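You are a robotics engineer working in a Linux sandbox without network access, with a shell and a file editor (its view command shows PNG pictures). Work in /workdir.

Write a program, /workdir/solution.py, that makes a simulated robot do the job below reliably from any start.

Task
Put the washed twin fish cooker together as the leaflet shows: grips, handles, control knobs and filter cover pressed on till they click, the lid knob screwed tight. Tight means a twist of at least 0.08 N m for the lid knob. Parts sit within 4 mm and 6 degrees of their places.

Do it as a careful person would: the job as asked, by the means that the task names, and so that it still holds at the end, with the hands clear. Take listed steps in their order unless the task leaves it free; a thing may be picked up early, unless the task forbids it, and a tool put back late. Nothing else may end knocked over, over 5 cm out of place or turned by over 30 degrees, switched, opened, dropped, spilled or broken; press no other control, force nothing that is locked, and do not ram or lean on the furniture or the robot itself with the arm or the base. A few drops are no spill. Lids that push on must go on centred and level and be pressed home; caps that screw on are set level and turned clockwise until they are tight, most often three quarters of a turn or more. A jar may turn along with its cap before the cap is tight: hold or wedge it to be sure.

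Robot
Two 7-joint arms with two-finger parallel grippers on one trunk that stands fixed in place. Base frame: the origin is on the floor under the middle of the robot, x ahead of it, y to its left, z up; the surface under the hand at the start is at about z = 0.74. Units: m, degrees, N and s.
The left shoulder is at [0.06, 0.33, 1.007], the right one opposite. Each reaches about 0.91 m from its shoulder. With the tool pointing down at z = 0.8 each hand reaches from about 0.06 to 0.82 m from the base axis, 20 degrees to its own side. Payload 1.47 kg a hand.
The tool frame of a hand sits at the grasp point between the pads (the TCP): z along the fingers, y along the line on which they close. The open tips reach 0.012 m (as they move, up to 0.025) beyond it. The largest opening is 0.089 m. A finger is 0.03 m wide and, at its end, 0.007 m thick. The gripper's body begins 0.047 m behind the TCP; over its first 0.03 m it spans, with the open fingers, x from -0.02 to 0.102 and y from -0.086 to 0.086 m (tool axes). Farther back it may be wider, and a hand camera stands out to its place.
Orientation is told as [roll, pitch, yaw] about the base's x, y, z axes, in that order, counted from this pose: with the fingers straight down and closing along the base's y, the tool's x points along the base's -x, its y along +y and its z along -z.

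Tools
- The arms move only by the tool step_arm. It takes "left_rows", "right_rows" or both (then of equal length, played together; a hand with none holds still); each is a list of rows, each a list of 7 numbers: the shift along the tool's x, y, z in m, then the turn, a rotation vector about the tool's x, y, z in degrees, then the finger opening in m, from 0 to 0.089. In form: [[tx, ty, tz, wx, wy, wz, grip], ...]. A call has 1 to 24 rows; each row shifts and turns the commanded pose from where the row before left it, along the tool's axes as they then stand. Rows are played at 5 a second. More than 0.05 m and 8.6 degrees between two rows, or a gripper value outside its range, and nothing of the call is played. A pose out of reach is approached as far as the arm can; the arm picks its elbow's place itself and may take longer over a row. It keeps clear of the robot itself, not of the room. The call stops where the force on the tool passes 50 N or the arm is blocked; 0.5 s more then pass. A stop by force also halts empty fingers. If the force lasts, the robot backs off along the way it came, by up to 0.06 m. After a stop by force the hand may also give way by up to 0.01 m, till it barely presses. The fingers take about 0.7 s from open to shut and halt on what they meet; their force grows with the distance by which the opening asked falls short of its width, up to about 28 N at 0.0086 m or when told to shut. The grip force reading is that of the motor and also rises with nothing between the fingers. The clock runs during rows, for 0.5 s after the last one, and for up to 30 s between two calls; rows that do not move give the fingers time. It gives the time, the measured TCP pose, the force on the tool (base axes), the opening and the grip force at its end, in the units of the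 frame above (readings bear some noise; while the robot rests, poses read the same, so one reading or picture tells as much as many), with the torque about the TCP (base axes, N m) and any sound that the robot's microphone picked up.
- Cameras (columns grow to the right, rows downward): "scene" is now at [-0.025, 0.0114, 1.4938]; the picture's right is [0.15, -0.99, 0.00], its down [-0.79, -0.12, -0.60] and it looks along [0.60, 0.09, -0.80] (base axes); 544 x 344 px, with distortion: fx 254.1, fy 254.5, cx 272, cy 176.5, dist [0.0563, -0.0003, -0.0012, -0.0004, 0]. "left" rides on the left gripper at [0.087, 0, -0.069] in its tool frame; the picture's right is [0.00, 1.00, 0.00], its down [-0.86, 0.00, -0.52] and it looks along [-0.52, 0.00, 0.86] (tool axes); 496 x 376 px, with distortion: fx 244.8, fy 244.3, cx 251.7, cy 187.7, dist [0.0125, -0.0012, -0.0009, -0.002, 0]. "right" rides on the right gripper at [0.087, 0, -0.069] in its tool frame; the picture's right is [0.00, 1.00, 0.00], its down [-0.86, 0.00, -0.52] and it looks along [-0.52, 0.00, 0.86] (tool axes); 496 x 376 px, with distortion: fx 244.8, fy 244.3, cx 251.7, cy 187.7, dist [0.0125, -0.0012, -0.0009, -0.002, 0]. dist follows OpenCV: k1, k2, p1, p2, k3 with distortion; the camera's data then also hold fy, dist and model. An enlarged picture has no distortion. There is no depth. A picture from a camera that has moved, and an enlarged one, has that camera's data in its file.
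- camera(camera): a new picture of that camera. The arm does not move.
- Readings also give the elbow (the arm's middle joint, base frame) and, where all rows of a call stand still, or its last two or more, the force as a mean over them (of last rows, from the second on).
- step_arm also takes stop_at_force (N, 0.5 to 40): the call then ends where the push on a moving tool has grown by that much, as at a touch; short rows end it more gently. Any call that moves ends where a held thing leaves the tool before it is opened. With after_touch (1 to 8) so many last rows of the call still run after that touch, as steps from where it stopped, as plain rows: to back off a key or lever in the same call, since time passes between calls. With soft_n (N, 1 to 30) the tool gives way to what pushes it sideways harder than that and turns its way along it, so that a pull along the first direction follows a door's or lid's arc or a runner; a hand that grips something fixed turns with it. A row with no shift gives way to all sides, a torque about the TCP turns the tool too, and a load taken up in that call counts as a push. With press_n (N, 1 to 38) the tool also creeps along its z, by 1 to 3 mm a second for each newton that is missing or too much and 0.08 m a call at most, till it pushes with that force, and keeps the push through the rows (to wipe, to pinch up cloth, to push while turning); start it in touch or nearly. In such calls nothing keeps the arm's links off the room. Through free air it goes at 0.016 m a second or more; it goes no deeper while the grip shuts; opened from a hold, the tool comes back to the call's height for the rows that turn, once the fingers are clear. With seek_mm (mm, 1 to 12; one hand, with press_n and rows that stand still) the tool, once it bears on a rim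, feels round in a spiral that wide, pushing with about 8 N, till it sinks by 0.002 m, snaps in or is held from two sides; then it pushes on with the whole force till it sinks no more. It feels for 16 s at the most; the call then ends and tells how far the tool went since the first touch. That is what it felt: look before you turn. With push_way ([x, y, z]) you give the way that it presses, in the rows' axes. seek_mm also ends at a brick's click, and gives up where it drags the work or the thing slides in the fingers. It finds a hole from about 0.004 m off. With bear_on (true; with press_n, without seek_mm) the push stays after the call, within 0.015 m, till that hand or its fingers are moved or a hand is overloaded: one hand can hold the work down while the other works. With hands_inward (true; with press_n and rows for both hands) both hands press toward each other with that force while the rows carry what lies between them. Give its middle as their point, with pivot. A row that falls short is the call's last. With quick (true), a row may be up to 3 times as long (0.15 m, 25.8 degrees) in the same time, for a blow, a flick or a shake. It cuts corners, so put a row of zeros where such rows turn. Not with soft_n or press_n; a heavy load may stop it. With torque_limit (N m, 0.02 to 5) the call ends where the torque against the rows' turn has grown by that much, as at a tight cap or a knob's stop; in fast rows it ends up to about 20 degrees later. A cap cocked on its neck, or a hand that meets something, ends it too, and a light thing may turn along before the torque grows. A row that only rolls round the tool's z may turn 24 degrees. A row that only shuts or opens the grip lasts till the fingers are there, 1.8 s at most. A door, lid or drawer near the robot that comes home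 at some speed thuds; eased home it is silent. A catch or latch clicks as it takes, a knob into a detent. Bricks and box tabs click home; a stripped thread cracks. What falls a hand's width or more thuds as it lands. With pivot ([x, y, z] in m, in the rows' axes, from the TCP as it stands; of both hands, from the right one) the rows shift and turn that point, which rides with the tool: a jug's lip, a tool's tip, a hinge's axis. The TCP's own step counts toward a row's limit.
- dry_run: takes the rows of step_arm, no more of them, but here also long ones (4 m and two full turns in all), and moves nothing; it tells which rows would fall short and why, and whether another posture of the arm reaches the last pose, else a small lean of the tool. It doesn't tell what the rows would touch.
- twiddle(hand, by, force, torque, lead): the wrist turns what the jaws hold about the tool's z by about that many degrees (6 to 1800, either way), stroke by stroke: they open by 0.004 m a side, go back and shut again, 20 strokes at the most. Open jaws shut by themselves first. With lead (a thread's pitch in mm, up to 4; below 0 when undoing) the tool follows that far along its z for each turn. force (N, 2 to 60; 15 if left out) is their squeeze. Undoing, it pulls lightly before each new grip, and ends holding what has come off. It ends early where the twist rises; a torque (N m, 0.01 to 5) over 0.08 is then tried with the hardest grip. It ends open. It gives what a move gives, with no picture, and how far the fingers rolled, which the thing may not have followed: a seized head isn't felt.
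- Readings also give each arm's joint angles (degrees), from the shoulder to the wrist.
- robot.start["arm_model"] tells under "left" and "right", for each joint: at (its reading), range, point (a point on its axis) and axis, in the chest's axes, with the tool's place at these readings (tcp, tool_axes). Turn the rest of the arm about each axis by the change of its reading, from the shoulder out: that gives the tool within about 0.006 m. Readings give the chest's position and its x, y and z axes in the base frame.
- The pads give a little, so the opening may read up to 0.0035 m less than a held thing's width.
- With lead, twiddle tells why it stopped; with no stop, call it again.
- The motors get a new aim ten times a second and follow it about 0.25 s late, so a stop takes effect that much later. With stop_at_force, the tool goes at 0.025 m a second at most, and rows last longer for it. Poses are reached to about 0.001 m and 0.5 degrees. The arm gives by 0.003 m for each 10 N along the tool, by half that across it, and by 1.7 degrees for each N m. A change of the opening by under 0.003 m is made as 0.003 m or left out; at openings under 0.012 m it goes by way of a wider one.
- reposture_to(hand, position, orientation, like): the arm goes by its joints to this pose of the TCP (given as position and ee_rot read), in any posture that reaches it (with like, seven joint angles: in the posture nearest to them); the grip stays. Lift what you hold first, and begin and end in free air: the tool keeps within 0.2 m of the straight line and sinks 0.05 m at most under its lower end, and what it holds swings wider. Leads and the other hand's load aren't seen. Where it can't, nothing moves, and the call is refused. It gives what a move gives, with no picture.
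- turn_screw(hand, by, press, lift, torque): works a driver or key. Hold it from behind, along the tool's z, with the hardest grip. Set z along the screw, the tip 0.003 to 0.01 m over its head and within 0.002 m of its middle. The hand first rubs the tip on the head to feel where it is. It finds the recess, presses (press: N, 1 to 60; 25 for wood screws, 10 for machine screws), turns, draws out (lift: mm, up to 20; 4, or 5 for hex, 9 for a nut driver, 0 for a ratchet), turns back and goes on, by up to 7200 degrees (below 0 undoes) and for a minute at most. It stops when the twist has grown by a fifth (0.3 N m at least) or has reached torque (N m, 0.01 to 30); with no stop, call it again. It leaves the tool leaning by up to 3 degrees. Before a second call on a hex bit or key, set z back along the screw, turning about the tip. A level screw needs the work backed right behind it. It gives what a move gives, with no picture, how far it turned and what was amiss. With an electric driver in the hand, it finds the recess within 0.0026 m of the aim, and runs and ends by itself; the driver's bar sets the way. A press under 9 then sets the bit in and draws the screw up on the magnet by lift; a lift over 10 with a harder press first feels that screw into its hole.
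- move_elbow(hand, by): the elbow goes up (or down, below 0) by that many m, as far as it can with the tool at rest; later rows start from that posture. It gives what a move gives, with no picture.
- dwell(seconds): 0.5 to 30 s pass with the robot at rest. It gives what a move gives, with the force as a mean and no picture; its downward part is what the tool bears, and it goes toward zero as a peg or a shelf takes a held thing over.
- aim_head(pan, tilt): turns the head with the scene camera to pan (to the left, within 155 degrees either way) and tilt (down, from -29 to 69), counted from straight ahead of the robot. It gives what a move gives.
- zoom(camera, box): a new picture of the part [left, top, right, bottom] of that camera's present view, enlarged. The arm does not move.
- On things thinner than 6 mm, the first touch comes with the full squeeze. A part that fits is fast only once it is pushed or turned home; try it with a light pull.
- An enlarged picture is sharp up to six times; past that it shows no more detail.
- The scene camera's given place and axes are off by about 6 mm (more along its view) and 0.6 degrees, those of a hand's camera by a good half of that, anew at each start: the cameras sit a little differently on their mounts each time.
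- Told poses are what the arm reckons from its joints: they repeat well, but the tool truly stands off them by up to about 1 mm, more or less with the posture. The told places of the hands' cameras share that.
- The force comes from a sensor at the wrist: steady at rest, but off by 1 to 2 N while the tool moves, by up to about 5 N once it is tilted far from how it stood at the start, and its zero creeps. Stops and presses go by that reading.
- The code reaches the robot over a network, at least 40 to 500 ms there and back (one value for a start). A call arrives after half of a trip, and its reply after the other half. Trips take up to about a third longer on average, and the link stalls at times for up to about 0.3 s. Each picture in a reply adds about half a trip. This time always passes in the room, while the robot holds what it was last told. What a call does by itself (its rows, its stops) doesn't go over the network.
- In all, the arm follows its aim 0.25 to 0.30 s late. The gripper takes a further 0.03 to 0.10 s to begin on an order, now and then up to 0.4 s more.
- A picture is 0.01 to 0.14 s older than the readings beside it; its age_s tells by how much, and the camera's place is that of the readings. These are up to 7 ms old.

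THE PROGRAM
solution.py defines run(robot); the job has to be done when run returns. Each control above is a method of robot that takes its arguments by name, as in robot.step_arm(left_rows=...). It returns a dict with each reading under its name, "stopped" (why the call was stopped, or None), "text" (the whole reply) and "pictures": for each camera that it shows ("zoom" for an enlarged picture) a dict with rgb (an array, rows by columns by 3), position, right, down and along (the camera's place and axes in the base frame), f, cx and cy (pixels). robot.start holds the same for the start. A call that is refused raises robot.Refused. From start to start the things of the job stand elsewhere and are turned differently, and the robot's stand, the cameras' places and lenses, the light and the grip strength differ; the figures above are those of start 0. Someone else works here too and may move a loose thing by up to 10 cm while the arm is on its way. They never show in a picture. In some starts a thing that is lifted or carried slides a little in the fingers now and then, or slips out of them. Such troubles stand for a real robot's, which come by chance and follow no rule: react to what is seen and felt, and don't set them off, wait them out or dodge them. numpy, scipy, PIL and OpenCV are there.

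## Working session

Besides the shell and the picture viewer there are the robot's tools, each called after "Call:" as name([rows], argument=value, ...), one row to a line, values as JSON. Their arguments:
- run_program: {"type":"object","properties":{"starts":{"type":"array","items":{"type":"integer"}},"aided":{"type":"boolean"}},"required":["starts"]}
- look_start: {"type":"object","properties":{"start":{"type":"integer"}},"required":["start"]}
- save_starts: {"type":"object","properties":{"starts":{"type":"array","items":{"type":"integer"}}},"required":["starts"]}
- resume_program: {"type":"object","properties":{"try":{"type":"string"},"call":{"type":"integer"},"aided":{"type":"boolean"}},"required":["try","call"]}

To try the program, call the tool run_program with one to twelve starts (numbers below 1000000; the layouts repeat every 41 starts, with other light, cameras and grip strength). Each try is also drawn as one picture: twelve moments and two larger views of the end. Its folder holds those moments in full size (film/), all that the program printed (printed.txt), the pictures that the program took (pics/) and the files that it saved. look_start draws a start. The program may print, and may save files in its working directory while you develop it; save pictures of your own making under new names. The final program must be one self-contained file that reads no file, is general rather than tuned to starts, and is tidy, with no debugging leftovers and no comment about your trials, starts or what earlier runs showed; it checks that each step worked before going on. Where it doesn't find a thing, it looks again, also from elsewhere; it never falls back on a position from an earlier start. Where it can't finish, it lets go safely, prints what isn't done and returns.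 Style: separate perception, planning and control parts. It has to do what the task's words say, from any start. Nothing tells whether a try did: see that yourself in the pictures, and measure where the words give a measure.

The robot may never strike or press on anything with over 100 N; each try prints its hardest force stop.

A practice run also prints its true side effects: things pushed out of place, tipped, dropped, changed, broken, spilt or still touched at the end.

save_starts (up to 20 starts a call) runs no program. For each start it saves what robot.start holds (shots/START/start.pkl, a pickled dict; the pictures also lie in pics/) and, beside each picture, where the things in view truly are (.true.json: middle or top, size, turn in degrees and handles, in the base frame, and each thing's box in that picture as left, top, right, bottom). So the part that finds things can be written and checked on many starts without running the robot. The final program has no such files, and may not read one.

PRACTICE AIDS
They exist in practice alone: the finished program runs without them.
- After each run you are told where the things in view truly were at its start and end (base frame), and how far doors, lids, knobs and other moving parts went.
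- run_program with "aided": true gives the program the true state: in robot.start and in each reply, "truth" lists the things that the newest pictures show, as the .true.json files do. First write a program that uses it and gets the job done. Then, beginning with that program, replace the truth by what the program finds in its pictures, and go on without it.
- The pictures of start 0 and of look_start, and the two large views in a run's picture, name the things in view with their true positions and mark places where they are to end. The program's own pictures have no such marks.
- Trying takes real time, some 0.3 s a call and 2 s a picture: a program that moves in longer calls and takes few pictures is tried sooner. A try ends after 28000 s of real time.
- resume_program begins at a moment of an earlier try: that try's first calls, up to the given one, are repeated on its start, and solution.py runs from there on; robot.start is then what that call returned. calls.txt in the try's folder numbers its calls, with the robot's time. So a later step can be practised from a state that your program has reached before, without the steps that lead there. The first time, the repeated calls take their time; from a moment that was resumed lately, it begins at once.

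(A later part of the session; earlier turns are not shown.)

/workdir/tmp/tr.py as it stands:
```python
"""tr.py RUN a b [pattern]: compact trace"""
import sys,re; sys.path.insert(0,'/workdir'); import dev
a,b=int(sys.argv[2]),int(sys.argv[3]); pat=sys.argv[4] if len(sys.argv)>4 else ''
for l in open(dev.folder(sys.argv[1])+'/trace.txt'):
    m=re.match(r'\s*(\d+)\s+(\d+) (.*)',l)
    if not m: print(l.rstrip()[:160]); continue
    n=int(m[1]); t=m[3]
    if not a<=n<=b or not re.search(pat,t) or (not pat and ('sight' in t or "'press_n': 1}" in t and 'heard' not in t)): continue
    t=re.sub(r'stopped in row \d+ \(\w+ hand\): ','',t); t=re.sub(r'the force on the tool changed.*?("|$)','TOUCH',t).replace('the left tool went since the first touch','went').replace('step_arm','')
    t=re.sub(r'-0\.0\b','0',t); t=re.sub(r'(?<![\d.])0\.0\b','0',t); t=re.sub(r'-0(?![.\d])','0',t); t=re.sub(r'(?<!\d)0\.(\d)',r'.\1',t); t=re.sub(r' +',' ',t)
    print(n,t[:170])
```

Call:
run_program(starts=[41,42,43,44,45,46,47,48,49,50], aided=true)

```text
start 41: the program ran to its end; ended at 1188 s after 752 calls; force stops 0; side effects: none; picture: runs/029_start41/film.png
truly, at the start (base frame, m): fish cooker housing middle [0.631, 0.26, 0.802], turned -82.0 degrees; enamel oil pot middle [0.592, 0.857, 0.798], turned -174.0 degrees; heater unit middle [0.524, 0.561, 0.817], turned -92.0 degrees; element guard middle [0.53, -0.365, 0.778], turned 173.0 degrees; small fry basket middle [0.358, 0.142, 0.787], turned 98.0 degrees; small fry basket middle [0.339, -0.268, 0.795], turned 0.0 degrees; drip cup middle [0.344, 0.645, 0.768], turned -45.0 degrees; fish cooker lid middle [0.536, -0.055, 0.763], turned 0.0 degrees; grease filter middle [0.74, -0.13, 0.752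], turned 0.0 degrees; charcoal filter middle [0.74, -0.2, 0.752], turned 0.0 degrees; red heat knob middle [0.284, 0.913, 0.755], turned -131.0 degrees; white timer knob middle [0.327, 0.796, 0.756], turned 178.0 degrees; basket handle middle [0.713, -0.013, 0.757], turned 0.0 degrees; side grip middle [0.332, 0.593, 0.76], turned -92.0 degrees; basket handle middle [0.767, -0.013, 0.757], turned 0.0 degrees; side grip middle [0.342, 0.493, 0.76], turned -36.0 degrees
truly, at the end (base frame, m): fish cooker housing middle [0.63, 0.26, 0.802], turned -82.0 degrees; enamel oil pot middle [0.604, 0.262, 0.818], turned 98.0 degrees; heater unit middle [0.648, 0.267, 0.841], turned -81.0 degrees; drip cup middle [0.691, 0.132, 0.824], turned 98.0 degrees; fish cooker lid middle [0.604, 0.262, 0.876], turned -83.0 degrees; grease filter middle [0.539, -0.001, 0.752], turned 0.0 degrees; charcoal filter middle [0.74, -0.2, 0.752], turned 0.0 degrees; red heat knob middle [0.729, 0.317, 0.909], turned -81.0 degrees; white timer knob middle [0.74, 0.242, 0.909], turned -82.0 degrees; basket handle middle [0.456, 0.296, 0.881], turned -82.0 degrees; side grip middle [0.603, 0.12, 0.842], turned 97.0 degrees; basket handle middle [0.47, 0.192, 0.881], turned -83.0 degrees; side grip middle [0.564, 0.398, 0.842], turned 98.0 degrees; filter cover middle [0.74, -0.278, 0.754], turned 0.0 degrees; lid knob middle [0.689, -0.346, 0.762], turned 171.0 degrees; long white board middle [0.466, 0.688, 0.775], turned -92.0 degrees
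Stopped: the fingers missed the grease filter. Not mounted: grease filter, charcoal filter, lid knob, filter cover
real 1609s ['13:the fingers missed the grease filter', '13:the fingers missed the grease filter', '13:the fingers missed the grease filter', '13:the fingers missed the grease filter', '13:the fingers missed the grease filter', '13:the fingers missed the grease filter']

start 42: the program ran to its end; ended at 1687 s after 902 calls; force stops 0; side effects: none; picture: runs/029_start42/film.png
truly, at the start (base frame, m): fish cooker housing middle [0.561, 0.213, 0.802], turned 161.0 degrees; enamel oil pot middle [0.47, 0.771, 0.798], turned 102.0 degrees; heater unit middle [0.488, 0.5, 0.817], turned -90.0 degrees; element guard middle [0.462, -0.407, 0.778], turned 116.0 degrees; small fry basket middle [0.275, -0.1, 0.795], turned 0.0 degrees; small fry basket middle [0.276, -0.32, 0.795], turned 0.0 degrees; drip cup middle [0.291, 0.675, 0.768], turned -76.0 degrees; fish cooker lid middle [0.472, -0.106, 0.763], turned 0.0 degrees; grease filter middle [0.691, -0.176, 0.752], turned -3.0 degrees; charcoal filter middle [0.705, -0.256, 0.752], turned 133.0 degrees; red heat knob middle [0.29, 0.861, 0.753], turned 23.0 degrees; white timer knob middle [0.234, 0.783, 0.754], turned 155.0 degrees; basket handle middle [0.67, -0.058, 0.757], turned -3.0 degrees; side grip middle [0.292, 0.543, 0.76], turned -4.0 degrees; basket handle middle [0.721, -0.072, 0.757], turned 176.0 degrees; side grip middle [0.254, 0.429, 0.76], turned -67.0 degrees
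truly, at the end (base frame, m): fish cooker housing middle [0.561, 0.213, 0.802], turned 161.0 degrees; enamel oil pot middle [0.575, 0.238, 0.818], turned -20.0 degrees; heater unit middle [0.559, 0.195, 0.841], turned 161.0 degrees; element guard middle [0.576, 0.242, 0.816], turned 161.0 degrees; small fry basket middle [0.634, 0.247, 0.836], turned 161.0 degrees; small fry basket middle [0.532, 0.281, 0.836], turned 161.0 degrees; drip cup middle [0.418, 0.216, 0.824], turned 161.0 degrees; fish cooker lid middle [0.574, 0.238, 0.876], turned 160.0 degrees; grease filter middle [0.566, 0.216, 0.876], turned -20.0 degrees; charcoal filter middle [0.566, 0.217, 0.885], turned 160.0 degrees; red heat knob middle [0.567, 0.1, 0.909], turned 161.0 degrees; white timer knob middle [0.495, 0.124, 0.909], turned 161.0 degrees; basket handle middle [0.671, 0.355, 0.881], turned 161.0 degrees; side grip middle [0.448, 0.301, 0.842], turned -18.0 degrees; basket handle middle [0.568, 0.389, 0.881], turned 162.0 degrees; side grip middle [0.714, 0.211, 0.842], turned 161.0 degrees
real 2184s ['14:the fingers missed the charcoal filter']

start 43: the program ran to its end; ended at 2107 s after 1058 calls; force stops 1, the hardest at 50 N; side effects: none; picture: runs/029_start43/film.png
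truly, at the start (base frame, m): fish cooker housing middle [0.62, 0.245, 0.802], turned 168.0 degrees; enamel oil pot middle [0.593, 0.855, 0.798], turned -71.0 degrees; heater unit middle [0.557, 0.576, 0.817], turned -87.0 degrees; element guard middle [0.484, -0.308, 0.778], turned 98.0 degrees; small fry basket middle [0.335, -0.073, 0.795], turned -2.0 degrees; small fry basket middle [0.329, -0.266, 0.795], turned -2.0 degrees; drip cup middle [0.367, 0.684, 0.768], turned -89.0 degrees; fish cooker lid middle [0.532, -0.059, 0.763], turned -2.0 degrees; grease filter middle [0.723, -0.135, 0.752], turned -87.0 degrees; charcoal filter middle [0.751, -0.203, 0.752], turned 2.0 degrees; red heat knob middle [0.419, 0.851, 0.756], turned 22.0 degrees; white timer knob middle [0.356, 0.88, 0.756], turned 80.0 degrees; basket handle middle [0.717, -0.017, 0.757], turned 2.0 degrees; side grip middle [0.331, 0.574, 0.76], turned -37.0 degrees; basket handle middle [0.771, -0.015, 0.757], turned 2.0 degrees; side grip middle [0.299, 0.389, 0.752], turned -173.0 degrees
truly, at the end (base frame, m): fish cooker housing middle [0.62, 0.245, 0.802], turned 168.0 degrees; enamel oil pot middle [0.632, 0.271, 0.818], turned 167.0 degrees; heater unit middle [0.622, 0.225, 0.841], turned 167.0 degrees; small fry basket middle [0.689, 0.286, 0.836], turned 167.0 degrees; small fry basket middle [0.586, 0.309, 0.836], turned 167.0 degrees; drip cup middle [0.479, 0.234, 0.824], turned 168.0 degrees; fish cooker lid middle [0.631, 0.27, 0.876], turned 167.0 degrees; grease filter middle [0.628, 0.248, 0.876], turned -14.0 degrees; charcoal filter middle [0.626, 0.249, 0.885], turned 167.0 degrees; red heat knob middle [0.64, 0.132, 0.909], turned 167.0 degrees; white timer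 knob middle [0.566, 0.149, 0.909], turned 166.0 degrees; basket handle middle [0.715, 0.397, 0.881], turned 167.0 degrees; side grip middle [0.499, 0.32, 0.842], turned -12.0 degrees; basket handle middle [0.612, 0.42, 0.881], turned 167.0 degrees; side grip middle [0.772, 0.26, 0.842], turned 167.0 degrees; filter cover middle [0.626, 0.248, 0.889], turned 167.0 degrees
real 2464s ['14:the fingers missed the charcoal filter', '14:the left hand was stopped in row 1 (left hand): th', '14:the left hand was stopped in row 3 (left hand): th', '14:the fingers missed the charcoal filter', '14:the fingers missed the charcoal filter']

start 44: the program ran to its end; ended at 1454 s after 837 calls; force stops 0; side effects: none; picture: runs/029_start44/film.png
truly, at the start (base frame, m): fish cooker housing middle [0.56, 0.237, 0.802], turned 91.0 degrees; enamel oil pot middle [0.521, 0.821, 0.798], turned -14.0 degrees; heater unit middle [0.488, 0.55, 0.817], turned -90.0 degrees; element guard middle [0.482, -0.359, 0.778], turned -52.0 degrees; small fry basket middle [0.281, -0.055, 0.795], turned 1.0 degrees; small fry basket middle [0.285, -0.275, 0.795], turned 1.0 degrees; drip cup middle [0.242, 0.68, 0.768], turned -122.0 degrees; fish cooker lid middle [0.478, -0.059, 0.763], turned 1.0 degrees; grease filter middle [0.68, -0.133, 0.752], turned 1.0 degrees; charcoal filter middle [0.727, -0.206, 0.752], turned 87.0 degrees; white timer knob middle [0.28, 0.764, 0.756], turned -51.0 degrees; basket handle middle [0.652, -0.016, 0.757], turned 1.0 degrees; side grip middle [0.347, 0.42, 0.757], turned 176.0 degrees; basket handle middle [0.706, -0.015, 0.757], turned 1.0 degrees; side grip middle [0.261, 0.397, 0.752], turned -65.0 degrees; filter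 cover middle [0.683, -0.281, 0.754], turned 1.0 degrees
truly, at the end (base frame, m): fish cooker housing middle [0.56, 0.238, 0.802], turned 91.0 degrees; enamel oil pot middle [0.586, 0.231, 0.818], turned -89.0 degrees; heater unit middle [0.541, 0.232, 0.841], turned 90.0 degrees; small fry basket middle [0.615, 0.18, 0.836], turned 90.0 degrees; small fry basket middle [0.613, 0.287, 0.836], turned 91.0 degrees; drip cup middle [0.515, 0.372, 0.824], turned -89.0 degrees; fish cooker lid middle [0.586, 0.233, 0.876], turned 91.0 degrees; charcoal filter middle [0.565, 0.233, 0.885], turned 91.0 degrees; red heat knob middle [0.454, 0.193, 0.909], turned 90.0 degrees; white timer knob middle [0.454, 0.269, 0.909], turned 90.0 degrees; basket handle middle [0.729, 0.18, 0.881], turned 89.0 degrees; side grip middle [0.605, 0.373, 0.842], turned 90.0 degrees; basket handle middle [0.726, 0.289, 0.881], turned 91.0 degrees; side grip middle [0.608, 0.093, 0.842], turned -89.0 degrees; filter cover middle [0.683, -0.281, 0.754], turned 1.0 degrees; lid knob middle [0.72, -0.41, 0.754], turned 25.0 degrees
Stopped: the right hand has no safe route. Not mounted: lid knob, filter cover
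real 1884s ['1:the left hand was stopped in row 8 (left hand): th', "1:the housing isn't where it was", '7:the left hand was stopped in row 5 (left hand): th', '14:the left hand was stopped in row 1 (left hand): th', '15:the right hand was stopped in row 13 (right hand):', '15:the right hand has no safe route', '15:the right hand has no safe route', '15:the right hand was stopped in row 11 (right hand):']

start 45: the program ran to its end; ended at 1485 s after 875 calls; force stops 0; side effects: none; picture: runs/029_start45/film.png
truly, at the start (base frame, m): fish cooker housing middle [0.513, 0.244, 0.802], turned -15.0 degrees; enamel oil pot middle [0.522, 0.864, 0.798], turned -18.0 degrees; heater unit middle [0.509, 0.589, 0.817], turned -82.0 degrees; element guard middle [0.491, -0.369, 0.778], turned -16.0 degrees; small fry basket middle [0.289, -0.048, 0.795], turned 0.0 degrees; small fry basket middle [0.289, -0.268, 0.795], turned 0.0 degrees; drip cup middle [0.281, 0.633, 0.768], turned -80.0 degrees; fish cooker lid middle [0.486, -0.055, 0.763], turned 0.0 degrees; grease filter middle [0.69, -0.13, 0.752], turned 0.0 degrees; charcoal filter middle [0.69, -0.2, 0.752], turned 0.0 degrees; red heat knob middle [0.238, 0.902, 0.756], turned -42.0 degrees; white timer knob middle [0.312, 0.835, 0.756], turned -142.0 degrees; basket handle middle [0.663, -0.013, 0.757], turned 0.0 degrees; side grip middle [0.314, 0.588, 0.76], turned -82.0 degrees; basket handle middle [0.717, -0.013, 0.757], turned 0.0 degrees; side grip middle [0.311, 0.504, 0.76], turned -48.0 degrees
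truly, at the end (base frame, m): fish cooker housing middle [0.513, 0.244, 0.802], turned -15.0 degrees; enamel oil pot middle [0.5, 0.22, 0.818], turned -16.0 degrees; heater unit middle [0.511, 0.262, 0.841], turned -15.0 degrees; element guard middle [0.5, 0.215, 0.816], turned 165.0 degrees; small fry basket middle [0.44, 0.207, 0.836], turned -16.0 degrees; small fry basket middle [0.541, 0.177, 0.836], turned -15.0 degrees; drip cup middle [0.655, 0.252, 0.824], turned 165.0 degrees; fish cooker lid middle [0.5, 0.22, 0.876], turned -15.0 degrees; grease filter middle [0.506, 0.241, 0.876], turned -15.0 degrees; charcoal filter middle [0.505, 0.242, 0.885], turned -15.0 degrees; red heat knob middle [0.496, 0.356, 0.909], turned -16.0 degrees; white timer knob middle [0.57, 0.336, 0.909], turned -15.0 degrees; basket handle middle [0.409, 0.097, 0.881], turned -15.0 degrees; side grip middle [0.631, 0.164, 0.842], turned 165.0 degrees; basket handle middle [0.512, 0.067, 0.881], turned -15.0 degrees; side grip middle [0.36, 0.236, 0.842], turned 165.0 degrees
real 2039s ['13:the fingers missed the grease filter', '14:the fingers missed the charcoal filter', '14:the fingers missed the charcoal filter']

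start 46: the program ran to its end; ended at 776 s after 403 calls; force stops 0; side effects: none; picture: runs/029_start46/film.png
truly, at the start (base frame, m): fish cooker housing middle [0.582, 0.253, 0.802], turned -94.0 degrees; enamel oil pot middle [0.473, 0.827, 0.798], turned 6.0 degrees; heater unit middle [0.506, 0.589, 0.817], turned -84.0 degrees; element guard middle [0.508, -0.363, 0.778], turned -166.0 degrees; small fry basket middle [0.281, -0.059, 0.795], turned 1.0 degrees; small fry basket middle [0.285, -0.279, 0.795], turned 1.0 degrees; drip cup middle [0.341, 0.668, 0.768], turned -4.0 degrees; fish cooker lid middle [0.478, -0.061, 0.763], turned 1.0 degrees; grease filter middle [0.69, -0.13, 0.752], turned 0.0 degrees; charcoal filter middle [0.69, -0.2, 0.752], turned 0.0 degrees; red heat knob middle [0.261, 0.907, 0.756], turned 36.0 degrees; white timer knob middle [0.284, 0.813, 0.756], turned -84.0 degrees; basket handle middle [0.663, -0.013, 0.757], turned 0.0 degrees; side grip middle [0.283, 0.396, 0.752], turned -7.0 degrees; basket handle middle [0.717, -0.013, 0.757], turned 0.0 degrees; side grip middle [0.281, 0.534, 0.76], turned -174.0 degrees
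truly, at the end (base frame, m): fish cooker housing middle [0.582, 0.254, 0.802], turned -94.0 degrees; enamel oil pot middle [0.555, 0.261, 0.818], turned -94.0 degrees; heater unit middle [0.601, 0.257, 0.841], turned -94.0 degrees; element guard middle [0.508, -0.363, 0.778], turned -166.0 degrees; small fry basket middle [0.281, -0.059, 0.795], turned 1.0 degrees; small fry basket middle [0.285, -0.279, 0.795], turned 1.0 degrees; drip cup middle [0.617, 0.114, 0.824], turned 86.0 degrees; fish cooker lid middle [0.478, -0.061, 0.763], turned 1.0 degrees; grease filter middle [0.69, -0.13, 0.752], turned 0.0 degrees; charcoal filter middle [0.69, -0.2, 0.752], turned 0.0 degrees; red heat knob middle [0.69, 0.289, 0.909], turned -105.0 degrees; white timer knob middle [0.685, 0.213, 0.909], turned -94.0 degrees; basket handle middle [0.663, -0.013, 0.757], turned 0.0 degrees; side grip middle [0.546, 0.402, 0.842], turned 86.0 degrees; basket handle middle [0.717, -0.013, 0.757], turned 0.0 degrees; side grip middle [0.526, 0.123, 0.842], turned 86.0 degrees
Stopped: the right hand was stopped in row 8 (right hand): the arm was blocked (forearm on something outside); the commanded pose is now the measured one. Not mounted: guard, basket, basket, handle, handle, lid, grease filter, charcoal filter, lid knob, filter cover
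real 1181s ['3:the pot met something on its way in', '7:the right hand was stopped in row 8 (right hand): ', '7:the right hand was stopped in row 8 (right hand): ', '7:the right hand was stopped in row 8 (right hand): ', '7:the right hand was stopped in row 8 (right hand): ', '7:the right hand was stopped in row 8 (right hand): ', '7:the right hand was stopped in row 8 (right hand): ']

start 47: the program ran to its end; ended at 693 s after 381 calls; force stops 0; side effects: none; picture: runs/029_start47/film.png
truly, at the start (base frame, m): fish cooker housing middle [0.608, 0.229, 0.802], turned 174.0 degrees; enamel oil pot middle [0.625, 0.766, 0.798], turned -104.0 degrees; heater unit middle [0.538, 0.5, 0.817], turned -90.0 degrees; element guard middle [0.516, -0.395, 0.778], turned 117.0 degrees; small fry basket middle [0.335, -0.089, 0.795], turned 0.0 degrees; small fry basket middle [0.336, -0.309, 0.795], turned 0.0 degrees; drip cup middle [0.337, 0.683, 0.768], turned 72.0 degrees; fish cooker lid middle [0.532, -0.095, 0.763], turned 0.0 degrees; grease filter middle [0.723, -0.175, 0.752], turned 179.0 degrees; charcoal filter middle [0.697, -0.3, 0.752], turned -22.0 degrees; red heat knob middle [0.401, 0.74, 0.756], turned 18.0 degrees; white timer knob middle [0.449, 0.798, 0.756], turned -19.0 degrees; basket handle middle [0.713, -0.063, 0.757], turned 0.0 degrees; side grip middle [0.323, 0.323, 0.752], turned -41.0 degrees; basket handle middle [0.767, -0.063, 0.757], turned 0.0 degrees; side grip middle [0.324, 0.467, 0.76], turned 13.0 degrees
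truly, at the end (base frame, m): fish cooker housing middle [0.608, 0.229, 0.802], turned 174.0 degrees; enamel oil pot middle [0.619, 0.256, 0.818], turned 173.0 degrees; heater unit middle [0.611, 0.21, 0.841], turned 173.0 degrees; element guard middle [0.617, 0.261, 0.816], turned 173.0 degrees; small fry basket middle [0.342, -0.142, 0.795], turned 0.0 degrees; small fry basket middle [0.336, -0.309, 0.795], turned 0.0 degrees; drip cup middle [0.468, 0.202, 0.824], turned -7.0 degrees; fish cooker lid middle [0.532, -0.095, 0.763], turned 0.0 degrees; grease filter middle [0.723, -0.175, 0.752], turned 179.0 degrees; charcoal filter middle [0.697, -0.3, 0.752], turned -22.0 degrees; red heat knob middle [0.639, 0.119, 0.909], turned 172.0 degrees; white timer knob middle [0.563, 0.128, 0.909], turned 173.0 degrees; basket handle middle [0.713, -0.063, 0.757], turned 0.0 degrees; side grip middle [0.758, 0.26, 0.842], turned -6.0 degrees; basket handle middle [0.767, -0.063, 0.757], turned 0.0 degrees; side grip middle [0.48, 0.291, 0.842], turned -6.0 degrees
Stopped: no hand can take the basket where it lies. Not mounted: basket, basket, handle, handle, lid, grease filter, charcoal filter, lid knob, filter cover
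real 1149s ['8:no hand can take the basket where it lies', '8:no hand can take the basket where it lies', '8:no hand can take the basket where it lies', '8:no hand can take the basket where it lies', '8:no hand can take the basket where it lies', '8:no hand can take the basket where it lies']

start 48: the program ran to its end; ended at 1492 s after 855 calls; force stops 0; side effects: none; picture: runs/029_start48/film.png
truly, at the start (base frame, m): fish cooker housing middle [0.538, 0.257, 0.802], turned -90.0 degrees; enamel oil pot middle [0.544, 0.831, 0.798], turned -1.0 degrees; heater unit middle [0.492, 0.563, 0.817], turned -91.0 degrees; element guard middle [0.504, -0.295, 0.778], turned -78.0 degrees; small fry basket middle [0.289, -0.048, 0.795], turned 0.0 degrees; small fry basket middle [0.276, -0.266, 0.795], turned -14.0 degrees; drip cup middle [0.238, 0.74, 0.766], turned 109.0 degrees; fish cooker lid middle [0.486, -0.055, 0.763], turned 0.0 degrees; grease filter middle [0.729, -0.13, 0.752], turned 97.0 degrees; charcoal filter middle [0.69, -0.2, 0.752], turned 0.0 degrees; red heat knob middle [0.307, 0.821, 0.756], turned 95.0 degrees; basket handle middle [0.663, -0.013, 0.757], turned 0.0 degrees; side grip middle [0.272, 0.458, 0.759], turned 121.0 degrees; basket handle middle [0.71, 0.106, 0.754], turned -173.0 degrees; side grip middle [0.355, 0.394, 0.752], turned -20.0 degrees; filter cover middle [0.711, -0.316, 0.754], turned 151.0 degrees
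truly, at the end (base frame, m): fish cooker housing middle [0.537, 0.257, 0.802], turned -90.0 degrees; enamel oil pot middle [0.511, 0.265, 0.818], turned 89.0 degrees; heater unit middle [0.557, 0.262, 0.841], turned -90.0 degrees; element guard middle [0.495, 0.261, 0.816], turned -90.0 degrees; small fry basket middle [0.475, 0.316, 0.836], turned -90.0 degrees; small fry basket middle [0.475, 0.211, 0.836], turned -93.0 degrees; drip cup middle [0.58, 0.121, 0.824], turned -90.0 degrees; fish cooker lid middle [0.511, 0.263, 0.876], turned -90.0 degrees; grease filter middle [0.534, 0.263, 0.876], turned -90.0 degrees; charcoal filter middle [0.533, 0.262, 0.885], turned 90.0 degrees; red heat knob middle [0.644, 0.3, 0.909], turned -90.0 degrees; white timer knob middle [0.643, 0.224, 0.909], turned -89.0 degrees; basket handle middle [0.361, 0.218, 0.881], turned -94.0 degrees; side grip middle [0.491, 0.403, 0.842], turned -90.0 degrees; basket handle middle [0.361, 0.316, 0.881], turned -90.0 degrees; side grip middle [0.49, 0.123, 0.842], turned 90.0 degrees
real 2060s ['14:the left hand was stopped in row 5 (left hand): th', '15:the right hand has no safe route']

start 49: the program ran to its end; ended at 1399 s after 805 calls; force stops 0; side effects: none; picture: runs/029_start49/film.png
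truly, at the start (base frame, m): fish cooker housing middle [0.563, 0.191, 0.802], turned -93.0 degrees; enamel oil pot middle [0.52, 0.765, 0.798], turned -138.0 degrees; heater unit middle [0.484, 0.501, 0.817], turned -91.0 degrees; element guard middle [0.501, -0.412, 0.778], turned 59.0 degrees; small fry basket middle [0.289, -0.073, 0.795], turned -2.0 degrees; small fry basket middle [0.289, -0.318, 0.795], turned 0.0 degrees; drip cup middle [0.29, 0.615, 0.768], turned -63.0 degrees; fish cooker lid middle [0.486, -0.105, 0.763], turned 0.0 degrees; grease filter middle [0.69, -0.18, 0.752], turned 0.0 degrees; charcoal filter middle [0.69, -0.25, 0.752], turned 0.0 degrees; red heat knob middle [0.252, 0.826, 0.756], turned -80.0 degrees; white timer knob middle [0.279, 0.719, 0.756], turned 178.0 degrees; basket handle middle [0.663, -0.063, 0.757], turned 0.0 degrees; side grip middle [0.321, 0.336, 0.752], turned 45.0 degrees; basket handle middle [0.717, -0.063, 0.757], turned 0.0 degrees; side grip middle [0.307, 0.518, 0.76], turned 118.0 degrees
truly, at the end (base frame, m): fish cooker housing middle [0.562, 0.191, 0.802], turned -93.0 degrees; enamel oil pot middle [0.536, 0.197, 0.818], turned -94.0 degrees; heater unit middle [0.581, 0.194, 0.841], turned -93.0 degrees; element guard middle [0.532, 0.197, 0.816], turned 87.0 degrees; small fry basket middle [0.509, 0.251, 0.836], turned -93.0 degrees; small fry basket middle [0.503, 0.144, 0.836], turned -93.0 degrees; drip cup middle [0.599, 0.053, 0.824], turned 87.0 degrees; fish cooker lid middle [0.536, 0.197, 0.876], turned -93.0 degrees; grease filter middle [0.558, 0.195, 0.876], turned 87.0 degrees; charcoal filter middle [0.559, 0.195, 0.885], turned 86.0 degrees; red heat knob middle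 [0.669, 0.228, 0.909], turned -92.0 degrees; white timer knob middle [0.666, 0.152, 0.909], turned -93.0 degrees; basket handle middle [0.396, 0.256, 0.881], turned -93.0 degrees; side grip middle [0.523, 0.339, 0.842], turned -93.0 degrees; basket handle middle [0.389, 0.151, 0.881], turned -93.0 degrees; side grip middle [0.508, 0.059, 0.842], turned -93.0 degrees
real 1903s ['4:the left hand was stopped in row 6 (left hand): th', '7:the right hand was stopped in row 5 (right hand): ', '14:the fingers missed the charcoal filter', '14:the fingers missed the charcoal filter']

start 50: the program ran to its end; ended at 1142 s after 612 calls; force stops 1, the hardest at 60 N; side effects: none; picture: runs/029_start50/film.png
truly, at the start (base frame, m): fish cooker housing middle [0.557, 0.243, 0.802], turned -88.0 degrees; enamel oil pot middle [0.469, 0.823, 0.798], turned -99.0 degrees; heater unit middle [0.491, 0.553, 0.817], turned -95.0 degrees; element guard middle [0.471, -0.332, 0.778], turned -96.0 degrees; small fry basket middle [0.289, -0.048, 0.795], turned 0.0 degrees; small fry basket middle [0.307, -0.25, 0.795], turned 170.0 degrees; drip cup middle [0.353, 0.657, 0.768], turned 174.0 degrees; fish cooker lid middle [0.513, -0.046, 0.76], turned 0.0 degrees; grease filter middle [0.69, -0.13, 0.752], turned 0.0 degrees; charcoal filter middle [0.657, -0.256, 0.752], turned -100.0 degrees; red heat knob middle [0.259, 0.838, 0.755], turned 146.0 degrees; white timer knob middle [0.313, 0.91, 0.756], turned 58.0 degrees; basket handle middle [0.663, -0.013, 0.757], turned 0.0 degrees; side grip middle [0.323, 0.495, 0.76], turned 160.0 degrees; basket handle middle [0.719, -0.019, 0.757], turned 173.0 degrees; side grip middle [0.275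, 0.377, 0.752], turned -141.0 degrees
truly, at the end (base frame, m): fish cooker housing middle [0.557, 0.242, 0.802], turned -88.0 degrees; enamel oil pot middle [0.531, 0.245, 0.818], turned -88.0 degrees; heater unit middle [0.575, 0.249, 0.841], turned -88.0 degrees; element guard middle [0.526, 0.246, 0.816], turned -87.0 degrees; small fry basket middle [0.296, -0.048, 0.795], turned -7.0 degrees; small fry basket middle [0.3, 0.006, 0.855], turned 174.0 degrees; drip cup middle [0.606, 0.108, 0.824], turned -88.0 degrees; fish cooker lid middle [0.513, -0.046, 0.76], turned 0.0 degrees; grease filter middle [0.69, -0.13, 0.752], turned 0.0 degrees; charcoal filter middle [0.657, -0.256, 0.752], turned -100.0 degrees; red heat knob middle [0.66, 0.29, 0.909], turned -87.0 degrees; white timer knob middle [0.663, 0.214, 0.909], turned -87.0 degrees; basket handle middle [0.663, -0.013, 0.757], turned 0.0 degrees; side grip middle [0.515, 0.106, 0.842], turned -87.0 degrees; basket handle middle [0.719, -0.019, 0.757], turned 173.0 degrees; side grip middle [0.503, 0.386, 0.842], turned -88.0 degrees
                                                      ^^^^^^^^^^^^^^^^^^^^^^^^^
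KeyError: 'dev cap'

real 1554s ['7:the right hand was stopped in row 7 (right hand): ', "8:the basket can't be found", '8:the right hand has no safe route', '8:the right hand has no safe route', "8:the basket can't be found", "8:the basket can't be found", '8:the left hand was stopped in row 1 (left hand): th', '8:the right hand has no safe route']
```

```bash
cd /workdir; for d in runs/029_start*; do echo "== $d"; grep SETBACK $d/trace.txt | cut -c1-175 | sed 's/the commanded pose is now.*//; s/SETBACK //' | awk '{k=$0; sub(/^ *[0-9]+ +[0-9]+ /,"",k); if(k!=p) print; p=k}' | head -9; done
```

```text
== runs/029_start41
 624   979 the fingers missed the grease filter
== runs/029_start42
 679  1212 the fingers missed the charcoal filter
== runs/029_start43
 803  1531 the fingers missed the charcoal filter
 829  1577 the left hand was stopped in row 1 (left hand): the force on the tool passed its limit at 50 N (the readings are from after the stop); the commanded pose is
 830  1578 the left hand was stopped in row 3 (left hand): the held thing left the tool; 
 853  1620 the fingers missed the charcoal filter
== runs/029_start44
  88   184 the left hand was stopped in row 8 (left hand): the held thing left the tool; 
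 118   231 the housing isn't where it was
 419   768 the left hand was stopped in row 5 (left hand): the held thing left the tool; 
 717  1267 the left hand was stopped in row 1 (left hand): the held thing left the tool; 
 771  1357 the right hand was stopped in row 13 (right hand): the held thing left the tool; 
 780  1372 the right hand has no safe route
 824  1434 the right hand was stopped in row 11 (right hand): the held thing left the tool; 
 825  1435 the right hand has no safe route
== runs/029_start45
 563   901 the fingers missed the grease filter
 642  1016 the fingers missed the charcoal filter
== runs/029_start46
 157   313 the pot met something on its way in
 323   624 the right hand was stopped in row 8 (right hand): the arm was blocked (forearm on something outside); 
== runs/029_start47
 327   578 no hand can take the basket where it lies
== runs/029_start48
 676  1110 the left hand was stopped in row 5 (left hand): the held thing left the tool; 
 741  1209 the right hand has no safe route
== runs/029_start49
 181   328 the left hand was stopped in row 6 (left hand): the held thing left the tool; 
 294   509 the right hand was stopped in row 5 (right hand): the arm was blocked (forearm on something outside); 
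 585   959 the fingers missed the charcoal filter
== runs/029_start50
 301   598 the right hand was stopped in row 7 (right hand): the arm was blocked (forearm on something outside); 
 424   807 the basket can't be found
 427   818 the right hand has no safe route
 456   853 the basket can't be found
 524   984 the left hand was stopped in row 1 (left hand): the held thing left the tool; 
 532  1001 the right hand has no safe route
 572  1064 the fingers missed the basket
 580  1082 the right hand was stopped (right hand): the arm was blocked (forearm on something outside); 
 600  1120 the left hand was stopped in row 2 (left hand): the force on the tool passed its limit at 60 N (the readings are from after the stop); the commanded pose is
```

View /workdir/runs/029_start42/film.png

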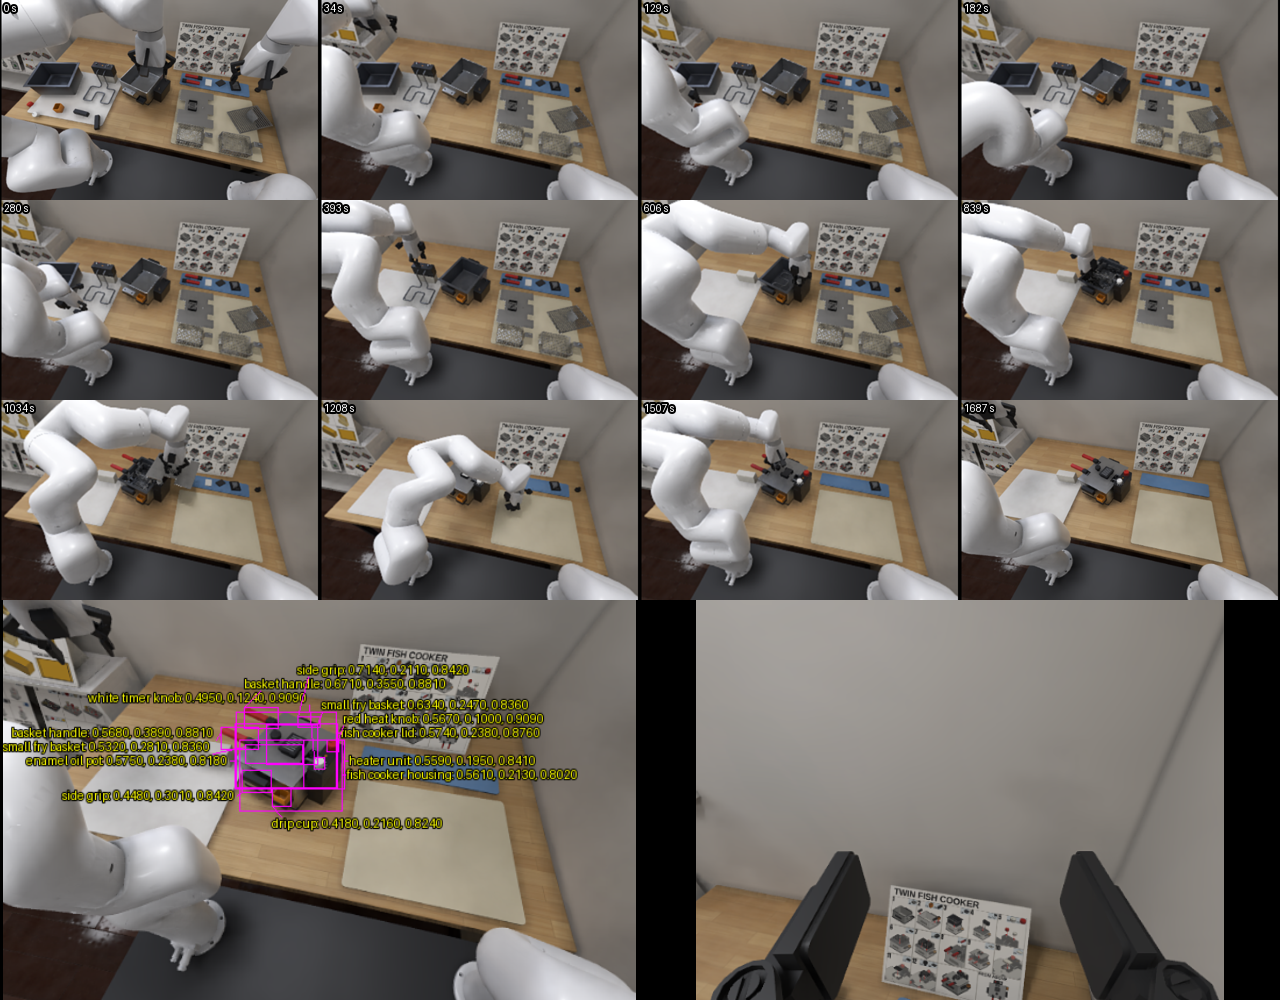

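```bash
cd /workdir && cat src/f_arm.py | sed -n 1,156p; python tmp/tr.py 029_start46 300 324 | cut -c1-150
```

```text
# ======================================================================================
# Planning: postures, routes and grasps
# ======================================================================================


class Setback(Exception):
    """Something did not go as planned."""


def signed_angle(a, b, axis):
    return np.degrees(np.arctan2(dot(np.cross(a, b), axis), dot(a, b)))[..., 0]


class Arm:
    """The kinematics of one arm, taken from the robot's own description.

    The swivels are how far its elbow may be swung to the left from straight up, the best first.
    """

    BALL = 0.057

    def __init__(self, start, side, swivels):
        self.swivels = swivels
        description = start["arm_model"][side]
        chest = pose(start["chest position"], np.array(start["chest axes"]).T)
        self.limits = np.array(description["range"], float) + (8, -8)
        self.limits[3] += (-8, 0)
        points = apply(chest, description["point"])
        axes = unit(np.array(description["axis"]) @ chest[:3, :3].T)
        undo = np.eye(4)
        for i, reading in enumerate(description["at"]):
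            points[i], axes[i] = apply(undo, points[i]), undo[:3, :3] @ axes[i]
            undo = about(points[i], turn(axes[i], -reading)) @ undo
        self.points, self.axes, self.shoulder = points, axes, points[0]
        self.twists = np.zeros((7, 4, 4))
        self.twists[:, :3, :3], self.twists[:, :3, 3] = np.cross(np.eye(3), axes[:, None]), np.cross(points, axes)
        self.stretched = undo @ chest @ pose(description["tcp"], np.array(description["tool_axes"]).T)
        self.sense = np.sign(axes[:, 1] + axes[:, 2])
        self.upper, self.fore = (points[3] - points[0])[::2], (points[4] - points[3])[::2]
        self.hand = (self.stretched[:3, 3] - points[4])[::2]
        inward = -np.sign(self.shoulder[1])
        halts = [self.facing_out(self.shoulder + (ahead, inward * aside, 0.12), 25)
                 for ahead, aside in ((0.42, 0.1), (0.38, 0.28), (0.55, 0.2))]
        self.vias = [np.array([0, 0, 0, 100, 0, 70, 0]), *self.solve(halts)[0]]

    def links(self, joints):
        """How each link is moved from the stretched posture, for rows of joint angles."""
        angles = np.radians(np.atleast_2d(joints))[..., None, None]
        moves = np.eye(4) + np.sin(angles) * self.twists + (1 - np.cos(angles)) * (self.twists @ self.twists)
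        for i in range(1, 7):
            moves[:, i] = moves[:, i - 1] @ moves[:, i]
        return moves

    def tools(self, joints):
        return self.links(joints)[:, 6] @ self.stretched

    def balls(self, joints):
        """The middles of balls that cover the elbow, the forearm and the wrist."""
        elbow, wrist, across = self.points[3], self.points[4], self.axes[3]
        marks = [(3, elbow + share * (wrist - elbow) + side * width * across)
                 for share, width in ((0, 0.08), (0, 0), (0.25, 0.04), (0.5, 0.01)) for side in (-1, 1)]
        marks += [(4, wrist + side * 0.05 * across - back * UP) for side in (-1, 1) for back in (0, 0.08)]
        marks += [(5, self.points[6] - 0.07 * UP)]
        moves = self.links(joints)
        return np.stack([moves[:, link, :3] @ np.r_[point, 1] for link, point in marks], 1)

    def allows(self, joints):
        return ((joints > self.limits[:, 0]) & (joints < self.limits[:, 1])).all(-1)

    def track(self, joints, tools):
        """The postures that the arm passes through when rows take it along the poses: it moves its joints least."""
        result = []
        for goal in tools:
            for _ in range(2):
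                moves = self.links(joints)[0]
                tool = moves[6] @ self.stretched
                axes = (moves[:, :3, :3] @ self.axes[..., None])[..., 0]
                points = (moves[:, :3, :3] @ self.points[..., None])[..., 0] + moves[:, :3, 3]
                jacobian = np.c_[np.cross(axes, tool[:3, 3] - points), axes].T
                step = jacobian.T @ np.linalg.solve(jacobian @ jacobian.T + 1e-5 * np.eye(6), difference(goal, tool))
                joints = joints + np.degrees(step)
            result.append(joints)
        return np.array(result)

    def solve(self, tools, swivel=None):
        """The postures for tool poses, and the reach that is left to spare in each."""
        swivel = np.radians(self.swivels[0] if swivel is None else swivel)
        tools = np.reshape(tools, (-1, 4, 4))
        forward = tools[:, :3, 2]
        heel = tools[:, :3, 3] - self.hand[1] * forward
        upper, fore = np.linalg.norm(self.upper), np.linalg.norm(self.fore)
        pitch_axis = unit(np.cross(heel - self.shoulder, forward))
        for _ in range(8):
            wrists = heel - self.hand[0] * np.cross(pitch_axis, forward)
            span = np.linalg.norm(wrists - self.shoulder, axis=1, keepdims=True)
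            line = (wrists - self.shoulder) / span
            level = unit(np.cross(UP, line))
            lift = np.cos(swivel) * np.cross(line, level) + np.sin(swivel) * level
            hinge = np.cross(lift, line)
            cosine = np.clip((upper ** 2 + span ** 2 - fore ** 2) / (2 * upper * span), -1, 1)
            elbows = self.shoulder + upper * (cosine * line + np.sqrt(1 - cosine ** 2) * lift)
            upper_axis = self._roll_axis(unit(elbows - self.shoulder), hinge, self.upper)
            fore_axis = self._roll_axis(unit(wrists - elbows), hinge, self.fore)
            pitch_axis = unit(np.cross(fore_axis, forward) + 0.15 * pitch_axis)
        shoulder_axis = unit(np.cross(UP, upper_axis) + 1e-6 * hinge)
        shoulder_axis *= np.sign(dot(shoulder_axis, hinge))
        joints = np.stack([signed_angle(np.array([0, 1.0, 0]), shoulder_axis, UP),
                           signed_angle(UP, upper_axis, shoulder_axis),
                           signed_angle(shoulder_axis, hinge, upper_axis),
                           signed_angle(upper_axis, fore_axis, hinge),
                           signed_angle(hinge, pitch_axis, fore_axis),
                           signed_angle(fore_axis, forward, pitch_axis),
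                           signed_angle(pitch_axis, -tools[:, :3, 1], forward)], 1)
        return joints * self.sense, upper + fore - span[:, 0]

    @staticmethod
    def _roll_axis(direction, hinge, link):
        """The roll axis of a link whose far joint is set off to the side."""
        side, length = unit(link)
        return length * direction - side * np.cross(hinge, direction)

    def facing_out(self, position, lean=0.0, spin=0.0):
        """The tool leaning outward at a position. Without spin its camera is on the far side."""
        rotation = turn(UP, heading(position - self.shoulder)) @ turn((0, 1, 0), -lean) @ turn(UP, 180 - spin)
        return pose(position, rotation) @ DOWN

    def arc(self, start, goal):
        """Poses round the shoulder from start to goal, with the wrist turned the way that its range allows."""
        ends = []
        for tool in (start, goal):
            out = tool[:3, 3] - self.shoulder
            relative = inverse(self.facing_out(tool[:3, 3])) @ tool
            spin = heading((relative[0, 0] + relative[1, 1], relative[1, 0] - relative[0, 1]))
            tilt = Rotation.from_matrix(turn(UP, -spin) @ relative[:3, :3]).as_rotvec()
            ends.append(np.r_[heading(out), spin, np.hypot(*out[:2]), out[2], tilt])
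        change = np.abs(ends[1] - ends[0])
        count = int(max(change[0] / 2, change[1] / 6, change[2:4].max() / 0.02, change[4:].max() / 0.1)) + 1
        return np.array([self.facing_out(self.shoulder + turn(UP, azimuth) @ (radius, 0, height), 0, spin)
                         @ nudged(np.eye(4), np.r_[0, 0, 0, tilt])
                         for azimuth, spin, radius, height, *tilt in np.linspace(*ends, count + 1)[1:]])

    def within_reach(self, tools, pivot, spare):
        """The poses kept off the shoulder, and leant outward about a point in the tool's frame as far as needed."""
        tools = np.reshape(tools, (-1, 4, 4)).copy()
        out = (tools[:, :3, 3] - self.shoulder) * (1, 1, 0)
        nearest = np.interp(tools[:, 2, 3] - self.shoulder[2], (-0.13, 0.0), (0.15, 0.30))
        tools[:, :3, 3] += unit(out) * np.maximum(nearest - np.linalg.norm(out, axis=1), 0)[:, None]
        leans = np.arange(0, 61, 4.0)
        for i in np.flatnonzero(self.solve(tools)[1] < spare):
            def leant(angle):
                return about(apply(tools[i], pivot), turn(np.cross(out[i], UP), angle)) @ tools[i]
            slacks = np.maximum.accumulate(self.solve([leant(angle) for angle in leans])[1])
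            tools[i] = leant(np.interp(spare, slacks, leans))
        return tools
304  load .55 (0 0 0)[0 0 0] ERR(-1 1 0)y1t0/0
304  gauge heater .51 (-.3 0 0)[0 0 0]ERR(-2 0 0)y1t0/0 seat (.5 -.3 0)[0 0 .7]
308  > (685.2 213.6 930.6) F [-.2, -.3, .4] w 29.9 ["TOUCH]
308  landed True (-.1 .3 1.5)[.2 .1 .2]
309  > {'press_n': 24} (684.3 214.1 929.1) F [1.3, .5, 22.5] w 29.9 ['heard: snap']
317  gauge housing .58 (.2 -.4 0)[0 0 -.3]ERR(1 -2 1)y0t0/0
318  gauge heater .60 (.1 .2 0)[0 0 -.1]ERR(-1 -1 0)y0t0/0 seat (.3 -.2 0)[0 0 .6]
318  gauge white knob .71 (.2 0 0)[0 0 0]ERR(0 0 0)y0t0/0 seat (0 .2 0)[0 0 0]
318 STEP 7 guard real 1041s
318  plan right stage hold (0 1 58)y90t175 tilt 5 open 26/4 to (300 175 740)y0t0 .9s
323  > (505.5 -359.9 866.7) F [.1, -.1, -.6] w 25.5 ['the right forearm leant on something, up to 16 N', 'the arm was blocked (forearm on something ou
323 SETBACK the right hand was the arm was blocked (forearm on something outside); the commanded pose is now the measured one
```

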